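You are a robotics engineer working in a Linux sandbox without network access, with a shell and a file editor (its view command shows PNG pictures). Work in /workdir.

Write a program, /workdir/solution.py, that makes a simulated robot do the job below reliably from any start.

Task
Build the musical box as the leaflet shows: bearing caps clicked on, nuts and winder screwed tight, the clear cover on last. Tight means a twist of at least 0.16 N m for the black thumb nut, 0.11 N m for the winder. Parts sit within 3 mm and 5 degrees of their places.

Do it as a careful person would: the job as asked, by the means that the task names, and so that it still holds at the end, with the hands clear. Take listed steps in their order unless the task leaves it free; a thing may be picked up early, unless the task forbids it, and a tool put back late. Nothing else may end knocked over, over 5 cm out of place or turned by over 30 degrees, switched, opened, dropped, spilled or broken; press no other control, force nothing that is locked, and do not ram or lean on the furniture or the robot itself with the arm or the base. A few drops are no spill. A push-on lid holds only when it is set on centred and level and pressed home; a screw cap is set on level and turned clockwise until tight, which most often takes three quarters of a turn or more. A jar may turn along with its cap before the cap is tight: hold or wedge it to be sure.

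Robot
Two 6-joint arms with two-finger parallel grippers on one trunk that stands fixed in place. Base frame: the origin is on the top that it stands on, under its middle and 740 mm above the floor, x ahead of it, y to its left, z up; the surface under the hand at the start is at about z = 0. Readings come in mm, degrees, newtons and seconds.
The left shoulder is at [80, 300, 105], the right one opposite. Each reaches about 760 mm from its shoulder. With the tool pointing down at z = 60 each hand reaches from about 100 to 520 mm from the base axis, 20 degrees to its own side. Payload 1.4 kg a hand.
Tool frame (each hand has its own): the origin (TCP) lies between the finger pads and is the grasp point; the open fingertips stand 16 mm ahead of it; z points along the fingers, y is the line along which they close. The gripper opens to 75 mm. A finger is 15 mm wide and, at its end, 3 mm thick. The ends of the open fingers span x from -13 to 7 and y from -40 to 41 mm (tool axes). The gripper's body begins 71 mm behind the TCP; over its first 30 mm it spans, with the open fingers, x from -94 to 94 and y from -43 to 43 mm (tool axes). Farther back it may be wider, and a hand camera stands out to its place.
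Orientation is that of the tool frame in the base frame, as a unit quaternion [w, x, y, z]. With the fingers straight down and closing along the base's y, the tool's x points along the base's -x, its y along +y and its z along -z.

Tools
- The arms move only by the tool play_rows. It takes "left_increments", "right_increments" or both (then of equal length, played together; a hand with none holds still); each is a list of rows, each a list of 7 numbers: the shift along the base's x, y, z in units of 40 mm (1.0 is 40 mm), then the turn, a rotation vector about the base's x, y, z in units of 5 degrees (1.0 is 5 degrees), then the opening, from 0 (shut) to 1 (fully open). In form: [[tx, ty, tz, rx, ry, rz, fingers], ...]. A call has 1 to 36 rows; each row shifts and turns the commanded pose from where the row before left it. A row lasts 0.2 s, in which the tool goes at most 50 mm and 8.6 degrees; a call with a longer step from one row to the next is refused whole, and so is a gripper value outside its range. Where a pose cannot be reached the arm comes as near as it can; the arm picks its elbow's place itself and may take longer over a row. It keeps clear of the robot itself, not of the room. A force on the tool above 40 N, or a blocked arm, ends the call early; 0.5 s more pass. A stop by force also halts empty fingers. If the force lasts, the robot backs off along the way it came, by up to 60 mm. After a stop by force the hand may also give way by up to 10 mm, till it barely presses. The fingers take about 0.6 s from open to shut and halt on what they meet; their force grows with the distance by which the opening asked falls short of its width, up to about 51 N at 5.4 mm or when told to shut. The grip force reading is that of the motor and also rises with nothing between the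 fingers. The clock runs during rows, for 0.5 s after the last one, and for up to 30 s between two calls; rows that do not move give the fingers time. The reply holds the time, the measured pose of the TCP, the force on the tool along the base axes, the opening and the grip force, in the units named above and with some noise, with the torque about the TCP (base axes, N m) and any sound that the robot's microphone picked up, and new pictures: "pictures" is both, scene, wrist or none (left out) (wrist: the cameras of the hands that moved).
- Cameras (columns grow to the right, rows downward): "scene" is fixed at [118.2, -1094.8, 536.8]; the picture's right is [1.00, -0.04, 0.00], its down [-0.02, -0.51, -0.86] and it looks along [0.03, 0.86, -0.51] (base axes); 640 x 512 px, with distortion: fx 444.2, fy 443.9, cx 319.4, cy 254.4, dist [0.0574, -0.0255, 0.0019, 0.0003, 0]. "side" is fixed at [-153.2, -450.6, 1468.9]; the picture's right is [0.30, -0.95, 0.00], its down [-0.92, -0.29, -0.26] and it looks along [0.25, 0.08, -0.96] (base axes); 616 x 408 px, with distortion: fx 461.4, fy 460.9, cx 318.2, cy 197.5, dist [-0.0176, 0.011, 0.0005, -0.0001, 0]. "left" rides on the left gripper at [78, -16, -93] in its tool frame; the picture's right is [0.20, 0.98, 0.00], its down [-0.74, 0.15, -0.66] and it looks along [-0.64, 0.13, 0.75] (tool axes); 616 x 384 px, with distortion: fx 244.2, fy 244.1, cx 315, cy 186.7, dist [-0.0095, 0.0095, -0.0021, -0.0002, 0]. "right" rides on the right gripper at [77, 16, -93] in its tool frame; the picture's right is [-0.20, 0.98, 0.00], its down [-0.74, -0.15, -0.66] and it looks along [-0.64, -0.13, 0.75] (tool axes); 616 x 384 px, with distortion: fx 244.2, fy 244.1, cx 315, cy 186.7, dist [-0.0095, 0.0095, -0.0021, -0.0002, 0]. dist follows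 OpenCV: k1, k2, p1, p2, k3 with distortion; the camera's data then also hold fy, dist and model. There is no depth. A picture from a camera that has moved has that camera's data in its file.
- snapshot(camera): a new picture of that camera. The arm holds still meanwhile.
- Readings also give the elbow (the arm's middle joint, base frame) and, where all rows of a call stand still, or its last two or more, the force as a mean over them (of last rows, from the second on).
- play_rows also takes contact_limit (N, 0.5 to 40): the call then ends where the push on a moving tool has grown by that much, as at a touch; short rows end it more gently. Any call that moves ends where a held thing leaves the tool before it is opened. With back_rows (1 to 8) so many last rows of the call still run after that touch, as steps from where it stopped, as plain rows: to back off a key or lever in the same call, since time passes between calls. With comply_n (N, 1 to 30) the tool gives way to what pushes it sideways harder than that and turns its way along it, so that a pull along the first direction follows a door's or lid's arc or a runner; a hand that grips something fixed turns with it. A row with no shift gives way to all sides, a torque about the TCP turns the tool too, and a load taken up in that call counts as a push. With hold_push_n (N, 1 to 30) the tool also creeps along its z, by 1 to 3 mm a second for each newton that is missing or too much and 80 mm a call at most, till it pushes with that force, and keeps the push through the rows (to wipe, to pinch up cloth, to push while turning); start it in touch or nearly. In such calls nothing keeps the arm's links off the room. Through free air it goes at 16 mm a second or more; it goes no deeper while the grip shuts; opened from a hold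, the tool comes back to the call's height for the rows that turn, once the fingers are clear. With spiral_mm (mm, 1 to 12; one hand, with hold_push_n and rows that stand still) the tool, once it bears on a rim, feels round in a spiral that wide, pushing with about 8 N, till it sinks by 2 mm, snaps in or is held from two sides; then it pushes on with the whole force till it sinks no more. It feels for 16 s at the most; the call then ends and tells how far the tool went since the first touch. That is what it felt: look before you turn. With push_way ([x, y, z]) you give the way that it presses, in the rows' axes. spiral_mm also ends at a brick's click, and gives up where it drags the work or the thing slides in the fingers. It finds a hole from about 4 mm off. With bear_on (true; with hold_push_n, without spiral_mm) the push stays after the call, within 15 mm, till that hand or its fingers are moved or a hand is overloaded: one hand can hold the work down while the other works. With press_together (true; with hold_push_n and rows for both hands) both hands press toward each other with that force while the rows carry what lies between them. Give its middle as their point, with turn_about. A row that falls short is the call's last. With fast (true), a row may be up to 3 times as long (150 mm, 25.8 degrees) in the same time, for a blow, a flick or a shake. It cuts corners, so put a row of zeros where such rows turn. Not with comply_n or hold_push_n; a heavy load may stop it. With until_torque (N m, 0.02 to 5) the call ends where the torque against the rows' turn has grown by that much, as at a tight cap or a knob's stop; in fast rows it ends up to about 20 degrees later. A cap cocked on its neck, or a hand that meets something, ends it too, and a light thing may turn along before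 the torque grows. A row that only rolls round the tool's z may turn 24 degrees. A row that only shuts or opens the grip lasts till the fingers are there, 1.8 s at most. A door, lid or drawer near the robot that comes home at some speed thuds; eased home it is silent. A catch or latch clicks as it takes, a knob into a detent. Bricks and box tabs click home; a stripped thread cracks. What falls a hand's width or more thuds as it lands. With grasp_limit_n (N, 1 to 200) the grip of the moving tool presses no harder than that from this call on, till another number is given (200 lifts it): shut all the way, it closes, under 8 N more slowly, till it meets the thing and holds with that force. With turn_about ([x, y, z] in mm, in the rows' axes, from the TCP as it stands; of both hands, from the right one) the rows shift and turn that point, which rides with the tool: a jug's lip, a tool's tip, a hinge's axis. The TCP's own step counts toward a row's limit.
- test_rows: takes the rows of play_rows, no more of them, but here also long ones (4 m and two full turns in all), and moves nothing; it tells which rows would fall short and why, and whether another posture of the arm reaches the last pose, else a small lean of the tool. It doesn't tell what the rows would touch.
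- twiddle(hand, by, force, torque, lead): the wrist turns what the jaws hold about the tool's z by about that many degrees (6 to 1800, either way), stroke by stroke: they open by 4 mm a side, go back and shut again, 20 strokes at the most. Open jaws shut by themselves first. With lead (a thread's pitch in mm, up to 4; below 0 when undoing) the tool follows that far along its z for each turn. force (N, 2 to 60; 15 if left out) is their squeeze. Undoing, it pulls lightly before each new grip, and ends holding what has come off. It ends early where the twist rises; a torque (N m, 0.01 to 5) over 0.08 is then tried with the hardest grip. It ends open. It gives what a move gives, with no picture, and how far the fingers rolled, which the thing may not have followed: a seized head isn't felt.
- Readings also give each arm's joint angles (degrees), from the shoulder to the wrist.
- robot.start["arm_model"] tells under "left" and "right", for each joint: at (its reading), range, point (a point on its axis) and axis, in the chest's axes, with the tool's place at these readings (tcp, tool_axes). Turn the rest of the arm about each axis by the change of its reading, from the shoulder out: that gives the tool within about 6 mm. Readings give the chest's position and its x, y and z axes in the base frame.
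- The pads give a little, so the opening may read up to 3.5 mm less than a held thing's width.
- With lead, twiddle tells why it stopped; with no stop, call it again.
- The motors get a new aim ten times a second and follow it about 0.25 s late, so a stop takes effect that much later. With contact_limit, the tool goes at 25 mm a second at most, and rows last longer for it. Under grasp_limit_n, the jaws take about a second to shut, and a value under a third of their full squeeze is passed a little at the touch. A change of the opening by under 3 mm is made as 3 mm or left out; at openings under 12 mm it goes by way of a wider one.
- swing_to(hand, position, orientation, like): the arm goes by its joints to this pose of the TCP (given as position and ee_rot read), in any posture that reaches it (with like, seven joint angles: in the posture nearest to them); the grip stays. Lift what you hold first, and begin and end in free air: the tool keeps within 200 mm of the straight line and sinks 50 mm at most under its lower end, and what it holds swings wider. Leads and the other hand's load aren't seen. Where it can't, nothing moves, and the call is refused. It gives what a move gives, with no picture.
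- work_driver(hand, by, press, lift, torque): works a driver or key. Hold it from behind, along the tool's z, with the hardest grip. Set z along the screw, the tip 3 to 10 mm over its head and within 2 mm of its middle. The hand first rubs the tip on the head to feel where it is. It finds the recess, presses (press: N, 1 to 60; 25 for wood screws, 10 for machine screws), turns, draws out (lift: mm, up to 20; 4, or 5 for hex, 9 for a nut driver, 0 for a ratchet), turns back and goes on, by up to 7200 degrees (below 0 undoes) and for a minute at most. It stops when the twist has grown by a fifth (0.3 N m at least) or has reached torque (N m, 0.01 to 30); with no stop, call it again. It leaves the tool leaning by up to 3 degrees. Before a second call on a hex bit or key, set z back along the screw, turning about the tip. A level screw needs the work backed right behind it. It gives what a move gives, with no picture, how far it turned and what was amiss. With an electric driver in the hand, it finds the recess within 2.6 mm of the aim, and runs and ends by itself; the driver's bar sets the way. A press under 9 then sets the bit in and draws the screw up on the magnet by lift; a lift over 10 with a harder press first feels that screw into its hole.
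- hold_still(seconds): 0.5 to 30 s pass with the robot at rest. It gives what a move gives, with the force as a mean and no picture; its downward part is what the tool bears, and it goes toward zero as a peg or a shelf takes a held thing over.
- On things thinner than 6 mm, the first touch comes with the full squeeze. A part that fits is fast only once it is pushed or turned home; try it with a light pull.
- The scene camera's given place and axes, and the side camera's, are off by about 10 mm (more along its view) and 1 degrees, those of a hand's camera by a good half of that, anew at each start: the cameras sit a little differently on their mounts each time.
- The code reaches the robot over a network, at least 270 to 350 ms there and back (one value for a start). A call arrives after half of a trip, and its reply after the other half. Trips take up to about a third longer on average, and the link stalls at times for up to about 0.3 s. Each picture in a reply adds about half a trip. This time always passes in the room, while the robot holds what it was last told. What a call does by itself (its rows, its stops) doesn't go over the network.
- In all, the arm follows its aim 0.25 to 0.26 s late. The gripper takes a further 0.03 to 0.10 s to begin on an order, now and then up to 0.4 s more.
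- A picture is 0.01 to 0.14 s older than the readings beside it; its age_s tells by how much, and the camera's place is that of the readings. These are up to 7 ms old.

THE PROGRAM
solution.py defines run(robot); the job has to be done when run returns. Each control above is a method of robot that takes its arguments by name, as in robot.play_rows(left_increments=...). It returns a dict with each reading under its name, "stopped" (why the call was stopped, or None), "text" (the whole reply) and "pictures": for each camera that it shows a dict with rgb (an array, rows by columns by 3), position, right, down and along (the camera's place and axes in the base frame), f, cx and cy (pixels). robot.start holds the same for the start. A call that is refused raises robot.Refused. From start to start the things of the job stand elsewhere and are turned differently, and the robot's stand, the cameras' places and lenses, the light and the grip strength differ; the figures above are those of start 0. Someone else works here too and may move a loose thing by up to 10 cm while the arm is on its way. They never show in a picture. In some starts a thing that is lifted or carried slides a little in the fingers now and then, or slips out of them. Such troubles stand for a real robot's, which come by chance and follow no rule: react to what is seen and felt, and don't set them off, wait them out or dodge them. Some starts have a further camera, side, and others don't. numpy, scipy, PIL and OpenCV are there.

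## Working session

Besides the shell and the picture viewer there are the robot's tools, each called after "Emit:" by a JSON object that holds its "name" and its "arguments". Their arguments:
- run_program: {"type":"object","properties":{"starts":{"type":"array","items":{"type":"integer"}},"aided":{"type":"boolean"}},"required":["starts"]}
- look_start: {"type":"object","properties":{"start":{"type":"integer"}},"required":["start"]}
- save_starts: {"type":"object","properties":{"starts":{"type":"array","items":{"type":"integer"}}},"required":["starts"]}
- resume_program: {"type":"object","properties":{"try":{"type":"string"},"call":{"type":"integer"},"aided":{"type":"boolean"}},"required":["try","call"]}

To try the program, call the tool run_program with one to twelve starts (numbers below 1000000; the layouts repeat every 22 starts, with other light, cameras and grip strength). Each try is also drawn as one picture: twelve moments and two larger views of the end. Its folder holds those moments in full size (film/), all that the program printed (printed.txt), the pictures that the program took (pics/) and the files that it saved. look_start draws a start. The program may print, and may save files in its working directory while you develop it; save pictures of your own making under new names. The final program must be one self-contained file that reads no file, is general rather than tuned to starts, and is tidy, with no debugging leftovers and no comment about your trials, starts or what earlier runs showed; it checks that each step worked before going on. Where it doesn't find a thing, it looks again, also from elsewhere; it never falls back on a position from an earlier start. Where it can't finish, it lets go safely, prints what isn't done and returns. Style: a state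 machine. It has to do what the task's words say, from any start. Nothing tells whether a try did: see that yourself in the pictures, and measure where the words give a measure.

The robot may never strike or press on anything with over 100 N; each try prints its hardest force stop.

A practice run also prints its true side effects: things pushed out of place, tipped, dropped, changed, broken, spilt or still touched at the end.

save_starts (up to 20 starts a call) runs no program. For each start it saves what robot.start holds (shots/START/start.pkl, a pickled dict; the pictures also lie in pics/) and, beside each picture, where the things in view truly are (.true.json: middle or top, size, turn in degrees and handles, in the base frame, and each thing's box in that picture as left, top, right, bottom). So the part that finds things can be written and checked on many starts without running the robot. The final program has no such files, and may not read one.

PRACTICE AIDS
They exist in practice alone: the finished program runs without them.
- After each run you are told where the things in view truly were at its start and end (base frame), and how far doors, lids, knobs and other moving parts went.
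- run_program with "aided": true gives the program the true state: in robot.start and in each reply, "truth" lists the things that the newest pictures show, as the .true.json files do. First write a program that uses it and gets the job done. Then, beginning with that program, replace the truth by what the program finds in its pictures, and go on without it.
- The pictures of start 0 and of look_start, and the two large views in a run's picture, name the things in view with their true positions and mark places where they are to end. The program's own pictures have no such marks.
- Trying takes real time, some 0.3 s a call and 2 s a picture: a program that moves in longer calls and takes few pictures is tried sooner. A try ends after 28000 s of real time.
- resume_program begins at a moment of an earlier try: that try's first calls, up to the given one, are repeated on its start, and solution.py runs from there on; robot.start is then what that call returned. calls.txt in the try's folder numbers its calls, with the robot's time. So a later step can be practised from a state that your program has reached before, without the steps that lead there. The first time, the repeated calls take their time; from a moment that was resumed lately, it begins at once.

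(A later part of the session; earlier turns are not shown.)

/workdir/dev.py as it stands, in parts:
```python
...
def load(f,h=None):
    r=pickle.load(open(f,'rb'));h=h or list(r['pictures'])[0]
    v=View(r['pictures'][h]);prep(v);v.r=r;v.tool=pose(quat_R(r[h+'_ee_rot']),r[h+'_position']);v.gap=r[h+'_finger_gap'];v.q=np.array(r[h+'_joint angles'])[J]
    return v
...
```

```bash
cd /workdir && grep -v '^sight' runs/010_start0/log.txt | sed -n '/MARK cap0/,$p' | cut -c1-250 | head -70; echo; grep -v '^sight' runs/011_start0/log.txt | tail -n 12 | cut -c1-250
```

```text
MARK cap0 18
== take cap right 9 False
#19 t56 r  n15 [   4.  -193.6  -40.8   38.6  -17.1  -67.9] {'pictures': 'wrist'} -> p [294.4, -352.2, 54.7] F [-0.3, 1.3, 0.0] M [0.0, -0.03, 0.02] gap 41.4 0.0  
#20 t57 r  n2 [ -1.2  -2.2 -19.1   0.2  -0.5  -0.2] {'pictures': 'wrist'} -> p [293.1, -354.8, 35.8] F [-0.3, 1.2, 0.2] M [0.01, 0.0, -0.04] gap 41.4 0.0  
#21 t59 r  n2 [ 1.1 -0.3 -2.8 -0.2 -0.1  0.4]  -> p [294.7, -355.1, 32.4] F [0.5, 0.2, 0.2] M [-0.02, -0.02, -0.02] gap 41.4 0.0  
#22 t60 r  n3 [-0.4 -0.2 -7.1 -0.2 -0.1  0.3] {'contact_limit': 8.0} -> p [294.5, -355.4, 25.6] F [0.6, 0.2, -0.2] M [-0.01, 0.03, 0.01] gap 41.4 0.1  
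#23 t62 r  n2 [-0.1  0.1 -2.3  0.3  0.2 -0.1] {'contact_limit': 8.0} -> p [294.2, -355.8, 23.1] F [0.2, -0.3, 0.4] M [-0.02, 0.02, 0.03] gap 41.4 0.0  
take off [-0.35  0.42  0.09  0.11 -0.19 -0.05]
#24 t63 r  n1 [0. 0. 0. 0. 0. 0.]  -> p [294.2, -355.8, 23.1] F [0.4, 0.1, 0.4] M [0.01, -0.03, -0.01] gap 25.9 51.2  
gap 25.9 width 27
#25 t64 r  n4 [-0.4  0.5 30.3  0.  -0.   0. ] {'pictures': 'wrist'} -> p [293.4, -354.7, 52.7] F [0.6, 1.1, -0.5] M [-0.03, -0.04, -0.04] gap 25.9 50.9  
truth [([299.0, -351.0, 34.0], -107.0, 90, [29.0, 39.0]), ([303.0, -402.0, 5.0], 122.0, 90, [0.0, 10.0])] believed [ 298.93 -350.83   34.44]
#26 t70 r  n14 [-73.4 -80.5 -15.7 -57.5  47.   46. ] {'pictures': 'wrist'} -> p [220.3, -434.8, 37.0] F [0.2, 0.0, 0.7] M [0.0, 0.03, -0.01] gap 25.9 51.5  
#27 t72 r  n3 [ -0.2  -0.1 -15.3  -1.    0.9  -0.1]  -> p [218.7, -439.2, 28.0] F [1.0, 2.8, 7.5] M [0.03, -0.12, 0.05] gap 25.9 51.3  
#28 t73 r  n9 [  1.5   4.3 -14.4   2.4  -0.8  -0.1] {'contact_limit': 4} -> p [218.4, -440.5, 29.4] F [1.1, 0.1, 1.2] M [-0.02, 0.05, -0.02] gap 25.9 50.7 STOP stopped in row 2 (right hand): the force on the tool changed by as much as was asked; the 
set down at [ 0.78 -2.84 14.76 -3.44 -0.04  0.39]
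#29 t74 r  n2 [0. 0. 0. 0. 0. 0.]  -> p [218.6, -440.6, 28.9] F [0.6, 0.4, -0.5] M [0.0, 0.01, -0.01] gap 38.2 0.0  
#30 t76 r  n4 [-0.4  0.1 30.3  0.  -0.  -0. ] {'pictures': 'wrist'} -> p [217.5, -440.2, 58.4] F [0.4, -0.2, -0.7] M [0.0, -0.02, -0.03] gap 38.2 0.1  
truth [([208.0, -488.0, 5.0], -113.0, 90, [0.0, 10.0]), ([303.0, -402.0, 5.0], 122.0, 90, [0.0, 10.0])] believed [ 220.  -440.    10.6]
== take cap right 0 True
#31 t83 r  n27 [   5.1  -15.2   -3.9    6.4  -54.6 -171.7] {'pictures': 'wrist'} -> p [222.5, -454.0, 55.0] F [-0.5, -1.1, 0.2] M [0.01, 0.04, 0.0] gap 41.0 0.1  
#32 t85 r  n4 [  9.6   2.  -14.6   0.5   1.   18.3] {'pictures': 'wrist'} -> p [232.8, -451.6, 39.3] F [0.4, 0.1, -0.8] M [-0.01, 0.02, 0.05] gap 41.0 0.0  
#33 t87 r  n2 [-1.7  0.2 -0.8  0.1  0.2 -0. ]  -> p [231.5, -451.8, 38.6] F [0.0, 0.2, 0.2] M [0.0, 0.01, -0.03] gap 41.0 0.1  
#34 t88 r  n4 [ -0.4   0.2 -13.4   0.1   0.   -0. ] {'contact_limit': 8.0} -> p [231.5, -451.2, 32.5] F [-0.3, -0.5, 1.7] M [-0.04, -0.01, -0.02] gap 41.0 0.1 STOP stopped in row 4 (right hand): the force on the tool changed by as much as was asked; 
#35 t90 r  n3 [-0.4 -0.4 -9.3 -0.1 -0.1 -0. ] {'contact_limit': 8.0} -> p [231.1, -451.4, 32.4] F [-0.3, -0.4, 1.4] M [-0.01, 0.0, -0.06] gap 41.0 0.2 STOP stopped in row 2 (right hand): the force on the tool changed by as much as was asked; the comm
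take off [-0.16  0.04  9.22 -0.11 -0.25 -0.04]
#36 t91 r  n1 [0. 0. 0. 0. 0. 0.]  -> p [231.6, -451.6, 32.6] F [0.2, -1.1, 3.4] M [0.0, 0.03, -0.01] gap 0.0 29.3  
gap 0.0 width 27
#37 t93 r  n4 [-0.   0.5 30.2 -0.  -0.   0. ] {'pictures': 'wrist'} -> p [231.8, -450.7, 61.7] F [1.5, 0.3, -0.7] M [-0.03, 0.01, 0.04] gap 0.0 29.3  
truth [([208.0, -488.0, 5.0], -113.0, 90, [0.0, 10.0]), ([303.0, -402.0, 5.0], 122.0, 90, [0.0, 10.0])] believed [ 226.57 -435.75   39.57]
#38 t100 r  n27 [ 57.8 360.8  48.5 -27.5  -8.3 179.9] {'pictures': 'wrist'} -> p [289.7, -91.5, 111.1] F [-1.4, -0.9, -0.6] M [0.0, 0.01, 0.0] gap 0.0 29.8  
#39 t102 r  n2 [  0.    0.2 -10.8  -0.3   0.6   0. ] {'pictures': 'wrist'} -> p [289.7, -90.8, 100.8] F [-0.4, 0.4, 0.1] M [-0.01, -0.01, 0.06] gap 0.0 29.5  
truth [([208.0, -488.0, 5.0], -113.0, 90, [0.0, 10.0]), ([303.0, -402.0, 5.0], 122.0, 90, [0.0, 10.0])] believed [298.04 -97.03  80.09]
  offset cap [-0.04  0.09 17.6 ] [-0.14 -0.22  0.02]
#40 t104 r  n6 [ 0.2 -0.  -9.5  0.1  0.2 -0. ] {'contact_limit': 6} -> p [289.7, -90.3, 91.2] F [-0.5, -0.3, 0.7] M [0.0, -0.02, 0.02] gap 0.0 29.4  
  offset cap [-0.23  0.31  8.05] [-0.3   0.12  0.02]
#41 t106 r  n4 [  0.    0.2 -10.1  -0.    0.    0. ] {'contact_limit': 6} -> p [289.5, -90.1, 80.6] F [0.6, 0.6, 0.1] M [-0.01, 0.01, 0.0] gap 0.0 29.3  
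  offset cap [-0.41  0.29 -2.53] [-0.23  0.05  0.02]
#42 t107 r  n1 [0. 0. 0. 0. 0. 0.] {'pictures': 'wrist'} -> p [289.5, -90.1, 80.6] F [-1.1, -0.6, 0.1] M [-0.01, -0.02, -0.02] gap 0.0 29.4  
truth [([208.0, -488.0, 5.0], -113.0, 90, [0.0, 10.0]), ([303.0, -402.0, 5.0], 122.0, 90, [0.0, 10.0])]
MARK cap0in 42
#43 t109 r  n7 [  0.    0.3 -15.1  -0.    0.    0. ] {'contact_limit': 10} -> p [290.0, -89.8, 77.7] F [0.4, -0.4, 1.3] M [0.0, -0.02, -0.01] gap 0.0 29.7 STOP stopped in row 4 (right hand): the force on the tool changed by as much as was asked; the 
  offset cap [ 0.25  0.58 -5.44] [-0.09 -0.28 -0.06]
#44 t111 r  n7 [  0.    0.3 -15.1  -0.    0.    0. ] {'contact_limit': 20} -> p [289.7, -91.2, 77.4] F [-0.3, -1.2, 2.1] M [0.0, -0.03, 0.01] gap 0.0 29.5 STOP stopped in row 5 (right hand): the force on the tool changed by as much as was asked; the 
  offset cap [-0.08 -0.84 -5.73] [-0.09 -0.27 -0.14]
#45 t113 r  n7 [  0.    0.3 -15.1  -0.    0.    0. ] {'contact_limit': 30} -> p [288.0, -92.6, 72.1] F [-0.6, 3.9, 27.2] M [0.02, 0.01, 0.0] gap 0.0 29.1  
  offset cap [ -1.64  -2.52 -10.95] [-0.35 -0.5  -0.12]
#46 t114 r  n2 [0. 0. 3. 0. 0. 0.]  -> p [288.4, -92.2, 74.1] F [-0.9, 2.2, 24.4] M [0.02, -0.02, 0.01] gap 0.0 29.2  
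#47 t116 r  n2 [0. 0. 0. 0. 0. 0.]  -> p [288.1, -94.7, 74.7] F [-1.3, 2.7, 25.2] M [0.07, -0.01, -0.02] gap 2.2 0.1  
#48 t118 r  n4 [-0.1 -0.5 30.1  0.  -0.  -0. ] {'pictures': 'wrist'} -> p [290.1, -91.9, 93.9] F [-0.5, 0.5, -0.7] M [-0.02, -0.01, -0.02] gap 6.1 0.0  
truth [([208.0, -488.0, 5.0], -113.0, 90, [0.0, 10.0]), ([303.0, -402.0, 5.0], 122.0, 90, [0.0, 10.0])]
  offset cap [0. 0. 0.] [0. 0. 0.]
MARK cap1 48
== take cap right 3 False
#49 t124 r  n22 [  19.4 -316.9  -46.6   22.3    9.2 -145.9] {'pictures': 'wrist'} -> p [308.4, -407.1, 48.0] F [0.2, -0.3, 0.3] M [0.01, 0.03, 0.0] gap 41.0 0.0  
#50 t126 r  n2 [ -1.2  -1.3 -18.7  -0.1   0.9  -2.2] {'pictures': 'wrist'} -> p [308.0, -407.4, 29.6] F [-0.3, -0.6, 0.5] M [-0.02, 0.0, -0.01] gap 41.0 0.1  
#51 t128 r  n2 [-0.9 -1.4 -2.4 -0.5 -0.3  0.7]  -> p [306.9, -408.9, 27.7] F [0.1, -0.6, 0.0] M [-0.01, -0.05, 0.01] gap 41.0 0.1  
#52 t129 r  n3 [ 0.2 -0.  -8.1 -0.1 -0.1  0.3] {'contact_limit': 8.0} -> p [307.2, -409.2, 19.0] F [-0.6, 0.7, -0.5] M [-0.01, 0.0, -0.02] gap 41.0 0.1  
#53 t130 r  n2 [-0.1  0.3 -1.5  0.3  0.3  0. ] {'contact_limit': 8.0} -> p [307.2, -409.2, 17.4] F [-1.4, 0.3, 0.5] M [-0.03, 0.0, 0.02] gap 41.0 0.1  
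take off [ 0.26  0.1  -0.1  -0.24  0.08  0.  ]
#54 t131 r  n1 [0. 0. 0. 0. 0. 0.]  -> p [306.7, -409.2, 17.1] F [0.3, 0.2, -0.1] M [-0.01, -0.01, -0.01] gap 25.9 50.6  
gap 25.9 width 27
#55 t133 r  n4 [-0.2  0.4 30.2 -0.  -0.   0. ] {'pictures': 'wrist'} -> p [306.6, -408.8, 46.1] F [-0.3, 0.3, -0.1] M [-0.01, -0.02, 0.0] gap 25.9 50.5  
truth [([208.0, -488.0, 5.0], -113.0, 90, [0.0, 10.0]), ([303.0, -402.0, 34.0], -53.0, 90, [28.0, 39.0])] believed [ 299.97 -401.39   34.12]
#56 t136 r  n8 [-42.7 -25.6  -7.8   4.1  -0.5 -50.9] {'pictures': 'wrist'} -> p [263.6, -434.7, 39.7] F [0.0, 0.7, -0.5] M [0.01, -0.02, 0.01] gap 25.9 51.5  
#57 t138 r  n3 [  0.5  -0.  -16.3   0.9  -0.1  -0.1]  -> p [264.1, -435.1, 24.1] F [1.0, -0.2, -0.3] M [-0.01, 0.02, 0.02] gap 25.9 50.9  
#58 t140 r  n6 [-0.   0.2 -8.8 -0.1  0.2  0. ] {'contact_limit': 4} -> p [263.8, -435.5, 19.5] F [-0.2, -0.4, -0.5] M [0.01, -0.02, 0.0] gap 25.9 50.9 STOP stopped in row 4 (right hand): the force on the tool changed by as much as was asked; the comm
set down at [ 0.02  1.1  -0.66 -0.18 -0.12 -0.12]
#59 t141 r  n2 [0. 0. 0. 0. 0. 0.]  -> p [263.8, -435.5, 19.5] F [0.2, 0.0, -0.2] M [-0.04, -0.01, 0.02] gap 38.2 0.1  
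#60 t143 r  n4 [-0.   0.6 30.2 -0.  -0.   0. ] {'pictures': 'wrist'} -> p [263.8, -433.8, 48.4] F [0.2, 0.0, -1.1] M [0.0, 0.04, -0.02] gap 38.2 0.1  

#1 t3 l  n5 [-165.9  102.    45.2    1.1   -3.6   29.8]  -> p [233.1, 400.0, 170.0] F [-0.1, 0.3, -1.0] M [-0.04, -0.03, -0.02] gap 74.9 0.0  
#2 t5 r  n5 [-144.2   68.     4.     1.9   -7.5   30.4] {'pictures': 'wrist'} -> p [254.1, -231.1, 134.9] F [0.2, -0.3, 0.2] M [0.0, 0.01, 0.04] gap 74.9 0.0  
#3 t8 r  n6 [-10.6  77.9   2.2   4.1  -4.2 -33.8] {'pictures': 'wrist'} -> p [244.3, -152.3, 136.6] F [1.1, 0.5, 0.6] M [-0.02, 0.0, 0.0] gap 74.9 0.1  
#4 t12 r  n11 [ 4.  47.9  1.7  3.7 -4.6 74.5] {'pictures': 'wrist'} -> p [248.4, -105.2, 139.1] F [0.3, 1.0, 0.6] M [0.01, -0.02, 0.01] gap 74.9 0.0  
#5 t16 r  n15 [   8.2  -89.3   -2.4   -6.4   14.5 -104.1] {'pictures': 'wrist'} -> p [256.2, -194.1, 136.9] F [0.9, 0.2, 1.1] M [-0.04, 0.02, 0.0] gap 74.9 0.0  
MARK cylinder0 5
== take cylinder right 3 True
#6 t21 r  n17 [-253.3 -296.6  -83.3    6.2   -8.3 -114.6] {'pictures': 'wrist'} -> p [3.7, -489.1, 53.9] F [0.1, -0.4, -0.8] M [0.02, 0.03, -0.02] gap 42.1 0.0  
#7 t23 r  n2 [ -0.8  -2.  -10.2   0.1   0.1   0.6] {'pictures': 'wrist'} -> p [2.9, -492.0, 43.6] F [0.0, 0.2, -0.1] M [0.01, -0.06, 0.0] gap 42.1 0.0  
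#8 t25 r  n9 [ -0.8   0.4 -31.9  -0.    0.   -0. ] {'contact_limit': 5.0, 'pictures': 'wrist'} -> p [6.2, -489.3, 34.0] F [0.0, -0.4, 0.6] M [0.02, 0.06, 0.0] gap 42.1 0.1 STOP stopped in row 5 (right hand): the force on the tool changed by as muc 
table touch at [  -2.15 -454.96   15.19]
SETBACK the fingers met something on their way down
```

```bash
cd /workdir && ls runs/008_start0 runs/006_start0 runs/007_start1 | head -80; ls v | head -40; cat rv.py sv.py mont.py
```

```text
runs/006_start0:
calls.txt
film
film.png
pics
printed.txt
right001.pkl
right001.png
right002.pkl
right002.png
right003.pkl
right003.png
right004.pkl
right004.png
right005.pkl
right005.png
right006.pkl
right006.png
right007.pkl
right007.png
right008.pkl
right008.png
right009.pkl
right009.png
right010.pkl
right010.png
right011.pkl
right011.png
right012.pkl
right012.png
right013.pkl
right013.png
right014.pkl
right014.png
right015.pkl
right015.png
right016.pkl
right016.png
right017.pkl
right017.png
right018.pkl
right018.png
right019.pkl
right019.png
right020.pkl
right020.png
right021.pkl
right021.png
right022.pkl
right022.png
right023.pkl
right023.png
right024.pkl
right024.png
right025.pkl
right025.png
right026.pkl
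right026.png
right027.pkl
right027.png
right028.pkl
right028.png
right029.pkl
right029.png
right030.pkl
right030.png
right031.pkl
right031.png
right032.pkl
right032.png
right033.pkl
right033.png
right034.pkl
right034.png
right035.pkl
right035.png
right036.pkl
right036.png
right037.pkl
right037.png
Ts0.pkl
Ts1.pkl
a.png
b.png
ba_21_0.pkl
ba_24_1.pkl
ba_24_3.pkl
ba_26_1.pkl
ba_all.pkl
ba_c20.pkl
ba_c22.pkl
ba_c24.pkl
basefits.pkl
bpar.pkl
cams0.pkl
colstat.pkl
fing.pkl
fing3.pkl
free.pkl
lay0.png
lay1.png
log.txt
m.png
o1.txt
o2.txt
obs.pkl
pcal.pkl
pnew.pkl
scan.pkl
scenes0.png
scenes12.png
scenes18.png
scenes6.png
tab0.png
tab1.png
tab10.png
tab13.png
tab14.png
tab2.png
tab20.png
# rv.py run:call ... -> montage of recorded wrist pictures
import pickle,sys,glob,cv2,numpy as np
from mont import mont
ims=[]
for a in sys.argv[1:]:
    run,calls=a.split(':')
    for c in calls.split(','):
        n,k,r=pickle.load(open(glob.glob(f'runs/{run}*/rec/%04d.pkl'%int(c))[0],'rb'))
        for h,p in r['pictures'].items():
            im=((p['rgb'][:,:,::-1]/255.)**.85*255).astype(np.uint8).copy();cv2.putText(im,f'{run}:{c} {h}',(4,14),0,.5,(0,255,255),1);ims.append(im)
cv2.imwrite('v/a.png',mont(ims,min(len(ims),2 if len(ims)<5 else 3)))
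import pickle,sys,glob,cv2,numpy as np
from mont import mont
s=sys.argv[1]
ims=[pickle.load(open(f,'rb'))['pictures']['right']['rgb'][:,:,::-1] for f in sorted(glob.glob(f'runs/008_start{s}/right_survey*.pkl'))]
cv2.imwrite('v/a.png',mont(ims,3))
import cv2,sys,numpy as np
def mont(ims,cols):
    h=max(i.shape[0] for i in ims);w=max(i.shape[1] for i in ims)
    ims=[cv2.copyMakeBorder(i,0,h-i.shape[0],0,w-i.shape[1],0) for i in ims]
    while len(ims)%cols: ims.append(ims[0]*0)
    return np.vstack([np.hstack(ims[i:i+cols]) for i in range(0,len(ims),cols)])
if __name__=='__main__':
    import argparse,os
    a=argparse.ArgumentParser();a.add_argument('f',nargs='+');a.add_argument('-c',type=int,default=3);a.add_argument('-s',type=float,default=1);a.add_argument('-r',action='store_true');a.add_argument('-b',default=None);a.add_argument('-o',default='v/a.png');a.add_argument('-g',type=float,default=1)
    a=a.parse_args();ims=[]
    for f in a.f:
        b=a.b
        if ':' in f: f,b=f.split(':')
        i=cv2.imread(f)
        if b: x0,y0,x1,y1=map(int,b.split(','));i=i[y0:y1,x0:x1]
        if a.r: i=i[::-1,::-1]
        i=cv2.resize(i,None,fx=a.s,fy=a.s,interpolation=cv2.INTER_CUBIC if a.s>=1 else cv2.INTER_AREA)
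        if a.g!=1: i=((i/255.)**a.g*255).astype(np.uint8)
        cv2.putText(i,os.path.basename(f)[:-4],(3,14),0,0.45,(0,255,255),1)
        ims.append(i)
    cv2.imwrite(a.o,mont(ims,a.c))
```

```bash
cd /workdir && grep -v '^sight' runs/014_start19/log.txt | cut -c1-230 | sed -n '28,62p'; grep '^step' runs/014_start19/log.txt | awk '{printf "%s %.1f M=%s nut=%s | ", $2,$3,$4,$8}'; cat runs/014_start19/printed.txt | tail -5
```

```text
#59 t173 r  n1 [0. 0. 0. 0. 0. 0.]  -> p [240.8, -137.8, 81.5] F [0.0, 0.0, -1.1] M [-0.03, -0.01, 0.02] gap 34.4 0.1  
#60 t176 r  n12 [ -0.3  -0.1   0.1   6.4   4.2 235.4] {'fast': True} -> p [241.4, -136.5, 81.8] F [-0.1, 0.1, 0.9] M [0.02, -0.01, 0.0] gap 34.4 0.0  
back [ 0.94  1.41 66.09]
#61 t177 r  n1 [0. 0. 0. 0. 0. 0.]  -> p [240.9, -137.5, 81.9] F [0.3, 1.0, 0.6] M [-0.25, 0.05, 0.02] gap 21.4 54.8  
#62 t188 r  n33 [   0.1   -0.9   -0.8   -5.7   -4.2 -235. ] {'until_torque': 0.08} -> p [240.3, -137.6, 80.8] F [0.9, -0.6, 0.6] M [0.01, 0.05, 0.04] gap 20.4 55.1  
yaw -74.6637290516451 z 65.28273135803244 [-0.88  0.69 64.93] [([239.0, -133.0, 71.0], -53.0, 0, [65.0, 78.0])]
#63 t190 r  n1 [0. 0. 0. 0. 0. 0.]  -> p [240.2, -137.5, 80.3] F [0.2, -0.9, -0.1] M [0.0, 0.0, 0.01] gap 34.4 0.0  
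#64 t193 r  n12 [  0.3  -0.4   0.7   6.6   4.1 235.2] {'fast': True} -> p [241.9, -137.5, 81.2] F [-0.1, 0.6, -0.1] M [0.01, 0.02, -0.01] gap 34.4 0.1  
back [ 1.4   0.33 65.46]
#65 t194 r  n1 [0. 0. 0. 0. 0. 0.]  -> p [241.1, -137.6, 81.2] F [1.5, 0.2, 0.0] M [-0.26, 0.02, -0.03] gap 21.5 54.7  
#66 t204 r  n33 [  -0.1   -0.8   -0.7   -5.7   -4.2 -235.5] {'until_torque': 0.08, 'pictures': 'wrist'} -> p [240.3, -137.5, 80.5] F [0.9, 0.5, -0.7] M [0.04, 0.04, -0.04] gap 20.6 54.7  
yaw -75.22774227643839 z 64.72720354968587 [-0.74  0.94 64.74] [([239.0, -132.0, 71.0], 81.0, 0, [64.0, 77.0])]
#67 t206 r  n1 [0. 0. 0. 0. 0. 0.]  -> p [240.2, -138.0, 80.4] F [0.9, -0.4, 0.1] M [-0.02, -0.03, 0.02] gap 33.6 0.0  
#68 t209 r  n12 [  0.3   0.1   0.1   5.9   4.4 235.4] {'fast': True} -> p [241.3, -137.7, 80.2] F [0.0, 1.1, 0.7] M [-0.02, 0.01, 0.02] gap 33.6 0.0  
back [ 0.81  0.32 64.52]
#69 t210 r  n1 [0. 0. 0. 0. 0. 0.]  -> p [240.8, -137.5, 80.2] F [1.1, 1.1, 0.7] M [-0.07, 0.13, 0.0] gap 21.5 54.7  
#70 t222 r  n33 [   0.2   -0.9   -0.2   -6.4   -4.4 -235.6] {'until_torque': 0.08} -> p [240.6, -138.7, 79.5] F [1.9, 1.3, 0.6] M [-0.11, 0.17, 0.06] gap 20.4 54.7  
yaw -75.54753410562941 z 64.17092067729816 [-0.39 -0.26 63.77] [([239.0, -132.0, 70.0], -143.0, 0, [64.0, 77.0])]
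#71 t223 r  n1 [0. 0. 0. 0. 0. 0.]  -> p [240.7, -138.4, 79.5] F [0.9, 0.4, 0.3] M [-0.01, 0.0, 0.04] gap 34.4 0.1  
#72 t227 r  n12 [ -0.2   0.5   0.4   5.9   4.5 235.7] {'fast': True} -> p [241.2, -138.0, 80.5] F [0.2, 0.1, -0.4] M [0.01, 0.0, -0.01] gap 34.4 0.0  
back [ 0.7  -0.03 64.81]
#73 t228 r  n1 [0. 0. 0. 0. 0. 0.]  -> p [240.9, -137.6, 80.5] F [1.2, 1.3, 0.2] M [-0.16, 0.11, -0.02] gap 21.6 54.7  
#74 t239 r  n33 [   0.1   -0.8   -1.1   -6.3   -4.3 -235.9] {'until_torque': 0.08} -> p [240.6, -137.9, 79.1] F [1.1, 1.5, 0.4] M [-0.22, 0.2, 0.02] gap 20.6 55.1  
yaw -75.63460192991471 z 63.6144322281031 [-0.33  0.59 63.41] [([239.0, -132.0, 70.0], -9.0, 0, [63.0, 76.0])]
#75 t240 r  n1 [0. 0. 0. 0. 0. 0.]  -> p [240.6, -137.8, 79.2] F [0.0, -0.2, 0.3] M [0.01, 0.01, 0.01] gap 33.6 0.1  
#76 t244 r  n12 [ -0.1  -0.1   0.2   5.9   4.7 235.9] {'fast': True} -> p [240.4, -138.1, 78.9] F [-0.3, -0.3, 0.5] M [-0.01, -0.01, -0.03] gap 33.6 0.1  
back [-0.1  -0.17 63.2 ]
#77 t245 r  n1 [0. 0. 0. 0. 0. 0.]  -> p [240.5, -138.0, 78.8] F [0.3, 1.8, 1.3] M [-0.11, 0.03, -0.02] gap 21.7 55.3  
#78 t251 r  n33 [   0.5   -0.4    0.1   -6.4   -4.1 -235.8] {'until_torque': 0.08, 'pictures': 'wrist'} -> p [242.2, -135.4, 80.4] F [-0.7, -0.2, 0.9] M [0.06, -0.11, -0.03] gap 21.1 55.7 STOP stopped in row 13 (right hand): the t
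yaw 71.3047739235026 z 63.40488397189528 [ 0.07  1.21 63.15] [([239.0, -133.0, 69.0], -93.0, 0, [63.0, 76.0])]
#79 t252 r  n1 [0. 0. 0. 0. 0. 0.]  -> p [242.4, -135.3, 80.4] F [-0.3, 0.3, -0.2] M [-0.01, 0.02, -0.03] gap 34.1 0.0  
#80 t254 r  n4 [-1.4 -1.9 -0.6  1.2  1.5 58.6] {'fast': True} -> p [241.3, -137.4, 79.6] F [1.0, 0.7, 0.0] M [0.05, 0.03, -0.01] gap 34.1 0.1  
#81 t255 r  n1 [0. 0. 0. 0. 0. 0.]  -> p [241.4, -137.3, 79.7] F [-0.9, -0.3, 0.4] M [-0.01, 0.0, 0.0] gap 22.1 55.4  
#82 t256 r  n1 [0. 0. 0. 0. 0. 0.] {'pictures': 'wrist'} -> p [241.4, -137.3, 79.7] F [1.1, 1.0, 0.0] M [0.02, -0.01, 0.01] gap 22.1 54.4  
[([238.0, -133.0, 69.0], -93.0, 0, [63.0, 76.0])]
0 129.1 M=0.03 nut=-94.0, | 1 127.7 M=0.08 nut=-95.0, | 2 125.1 M=0.05 nut=-97.0, | 3 123.7 M=0.05 nut=-99.0, | 4 122.1 M=0.03 nut=-100.0, | 5 119.6 M=0.09 nut=-103.0, | 6 118.0 M=0.05 nut=-104.0, | 7 115.9 M=0.05 nut=-106.0, | 8 114.3 M=0.08 nut=-108.0, | 9 111.8 M=0.11 nut=-110.0, | 10 110.2 M=0.1 nut=-111.0, | 11 107.8 M=0.07 nut=-113.0, | 12 106.3 M=0.14 nut=-115.0, | 13 103.9 M=0.12 nut=-117.0, | 14 102.0 M=0.15 nut=-118.0, | 15 100.3 M=0.19 nut=-120.0, | 16 98.1 M=0.13 nut=-121.0, | 17 96.4 M=0.34 nut=-123.0, | 18 94.2 M=0.28 nut=-123.0, | 19 92.1 M=0.12 nut=-124.0, | 20 89.5 M=0.07 nut=-124.0, | 21 87.1 M=0.05 nut=-124.0, | 22 84.9 M=-0.01 nut=-124.0, | 23 82.5 M=-0.12 nut=-124.0, | 24 81.0 M=-0.04 nut=-124.0, | 25 79.8 M=0.13 nut=-124.0, | 26 78.3 M=0.18 nut=-124.0, | 27 76.4 M=0.21 nut=-126.0, | 28 74.4 M=0.29 nut=-127.0, | 29 72.5 M=0.33 nut=-129.0, | 
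```

```bash
cd /workdir && grep -h 'twiddle' runs/0*/log.txt | cut -c1-520 | head -14; grep -h -o 'STOP .*' runs/0*/log.txt | cut -c1-330 | sort | uniq -c | sort -rn | head -12
```

```text
#50 t125 r twiddle n0  {'hand': 'right', 'by': 360, 'force': 25, 'lead': 1.0} -> p [244.0, -135.6, 90.0] F [0.1, -0.3, -0.7] M [0.05, 0.0, -0.04] gap 0.0 4.6 STOP the grip shut on nothing fingers rolled: 90.0 | strokes: 2 | stopped: the grip shut on nothing
#52 t128 r twiddle n0  {'hand': 'right', 'by': 720, 'force': 25, 'lead': 1.0, 'torque': 0.2} -> p [244.0, -135.6, 90.0] F [0.5, 1.5, 0.8] M [-0.01, -0.01, 0.0] gap 0.0 4.2 STOP the jaws are shut, and hold nothing fingers rolled: 0.0 | strokes: 0 | stopped: the jaws are shut, and hold nothing
#22 t68 r twiddle n0  {'hand': 'right', 'by': 360, 'force': 25, 'lead': 1.0} -> p [241.9, -133.0, 90.5] F [-0.5, -0.3, 1.1] M [0.02, 0.02, 0.02] gap 0.0 28.3 STOP the grip shut on nothing fingers rolled: 40.0 | strokes: 1 | stopped: the grip shut on nothing
#24 t72 r twiddle n0  {'hand': 'right', 'by': 720, 'force': 25, 'lead': 1.0, 'torque': 0.2} -> p [241.9, -133.0, 90.5] F [-0.2, -0.3, -0.4] M [-0.01, -0.04, 0.02] gap 0.0 28.1 STOP the jaws are shut, and hold nothing fingers rolled: 0.0 | strokes: 0 | stopped: the jaws are shut, and hold nothing
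#42 t118 r twiddle n0  {'hand': 'right', 'by': 360, 'force': 25, 'lead': 1.0} -> p [241.4, -138.6, 83.3] F [-0.3, -1.0, 0.1] M [0.03, -0.02, 0.04] gap 35.4 0.0  fingers rolled: 360.0 | strokes: 3
#44 t170 r twiddle n0  {'hand': 'right', 'by': 720, 'force': 25, 'lead': 1.0, 'torque': 0.2} -> p [240.9, -138.3, 81.3] F [-1.0, 0.4, -1.0] M [-0.02, -0.03, 0.04] gap 35.2 0.0  fingers rolled: 720.0 | strokes: 5
#39 t130 r twiddle n0  {'hand': 'right', 'by': 360, 'force': 25, 'lead': 1.0} -> p [239.2, -134.1, 82.6] F [0.0, 0.0, 0.1] M [0.02, 0.0, 0.0] gap 35.0 0.1  fingers rolled: 360.0 | strokes: 3
#41 t182 r twiddle n0  {'hand': 'right', 'by': 720, 'force': 25, 'lead': 1.0, 'torque': 0.2} -> p [238.7, -134.8, 78.7] F [0.2, 0.7, 0.2] M [-0.01, 0.01, 0.0] gap 35.2 0.0  fingers rolled: 720.0 | strokes: 5
#32 t129 r twiddle n0  {'hand': 'right', 'by': 360, 'force': 25, 'lead': 1.0} -> p [234.6, -126.6, 85.2] F [0.4, -0.6, 0.5] M [0.0, -0.01, 0.0] gap 35.2 0.1  fingers rolled: 360.0 | strokes: 3
#34 t182 r twiddle n0  {'hand': 'right', 'by': 720, 'force': 25, 'lead': 1.0, 'torque': 0.2} -> p [234.4, -126.1, 86.8] F [-0.8, 0.7, 0.4] M [0.01, -0.02, -0.01] gap 35.0 0.1  fingers rolled: 720.0 | strokes: 5
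      8 STOP stopped in row 4 (right hand): the force on the tool changed by as much as was asked; the commanded pose now lies on the row's line, as far along as the tool got stopped in row 4 (right hand): the force on the tool changed by as much as was asked; the commanded pose now lies on the row's line, as far along as the tool got
      7 STOP stopped in row 2 (right hand): the force on the tool changed by as much as was asked; the commanded pose now lies on the row's line, as far along as the tool got stopped in row 2 (right hand): the force on the tool changed by as much as was asked; the commanded pose now lies on the row's line, as far along as the tool got
      5 STOP stopped in row 8 (right hand): the force on the tool changed by as muc 
      4 STOP stopped in row 9 (right hand): the force on the tool changed by as muc 
      4 STOP stopped in row 7 (right hand): the force on the tool changed by as muc 
      3 STOP stopped in row 6 (right hand): the force on the tool changed by as muc 
      3 STOP stopped in row 5 (right hand): the force on the tool changed by as much as was asked; the commanded pose now lies on the row's line, as far along as the tool got stopped in row 5 (right hand): the force on the tool changed by as much as was asked; the commanded pose now lies on the row's line, as far along as the tool got
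      3 STOP stopped in row 3 (right hand): the force on the tool changed by as muc 
      2 STOP the jaws are shut, and hold nothing fingers rolled: 0.0 | strokes: 0 | stopped: the jaws are shut, and hold nothing
      2 STOP stopped in row 4 (right hand): the force on the tool changed by as muc 
      2 STOP stopped in row 3 (right hand): the force on the tool changed by as much as was asked; the commanded pose now lies on the row's line, as far along as the tool got stopped in row 3 (right hand): the force on the tool changed by as much as was asked; the commanded pose now lies on the row's line, as far along as the tool got
      1 STOP the grip shut on nothing fingers rolled: 90.0 | strokes: 2 | stopped: the grip shut on nothing
```

```bash
cd /workdir && python3 - <<'E'
import pickle,glob,re
seen={}
for f in sorted(glob.glob('runs/0*/rec/*.pkl')):
    n,k,r=pickle.load(open(f,'rb'))
    t=r.get('text','')
    ex=[l for l in t.split('\n') if not l.startswith(('t:','left_','right_','chest','left joints','right joints','truth'))]
    for l in ex+[('S:'+str(r.get('stopped')))]:
        key=re.sub(r'[-\d.]+','#',l)[:120]
        if key not in seen: seen[key]=l[:420]
for v in seen.values(): print('-',v)
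print(r.keys())
E
```

```text
- S:None
- stopped in row 4 (right hand): the force on the tool changed by as much as was asked; the commanded pose now lies on the row's line, as far along as the tool got
- S:stopped in row 4 (right hand): the force on the tool changed by as much as was asked; the commanded pose now lies on the row's line, as far along as the tool got
- fingers rolled: 90.0
- strokes: 2
- stopped: the grip shut on nothing
- S:the grip shut on nothing
- stopped: the jaws are shut, and hold nothing
- S:the jaws are shut, and hold nothing
- right hand out of reach, approached as far as the arm can: row 6 (row 6: the arm would meet the robot's body; short by 1.0 mm and 4.0 degrees)
- the right tool went since the first touch: [-0.2, -0.1, 0.2]
- right hand out of reach, approached as far as the arm can: row 6 (row 6: joint 6 at its end (1 is at the shoulder); short by 1.0 mm and 12.0 degrees)
- stopped in row 13 (right hand): the torque grew by the amount asked; the commanded pose is now the measured one
- S:stopped in row 13 (right hand): the torque grew by the amount asked; the commanded pose is now the measured one
dict_keys(['stopped', 'text', 't', 'left_position', 'left_ee_rot', 'left_ft_force', 'left_mean force', 'left_torque', 'left_finger_gap', 'left_grasp_force', 'left_joint angles', 'left_elbow', 'right_position', 'right_ee_rot', 'right_ft_force', 'right_mean force', 'right_torque', 'right_finger_gap', 'right_grasp_force', 'right_joint angles', 'right_elbow', "right joints allow a turn about the tool's z of", 'chest position', 'chest axes', 'truth', 'pictures'])
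```

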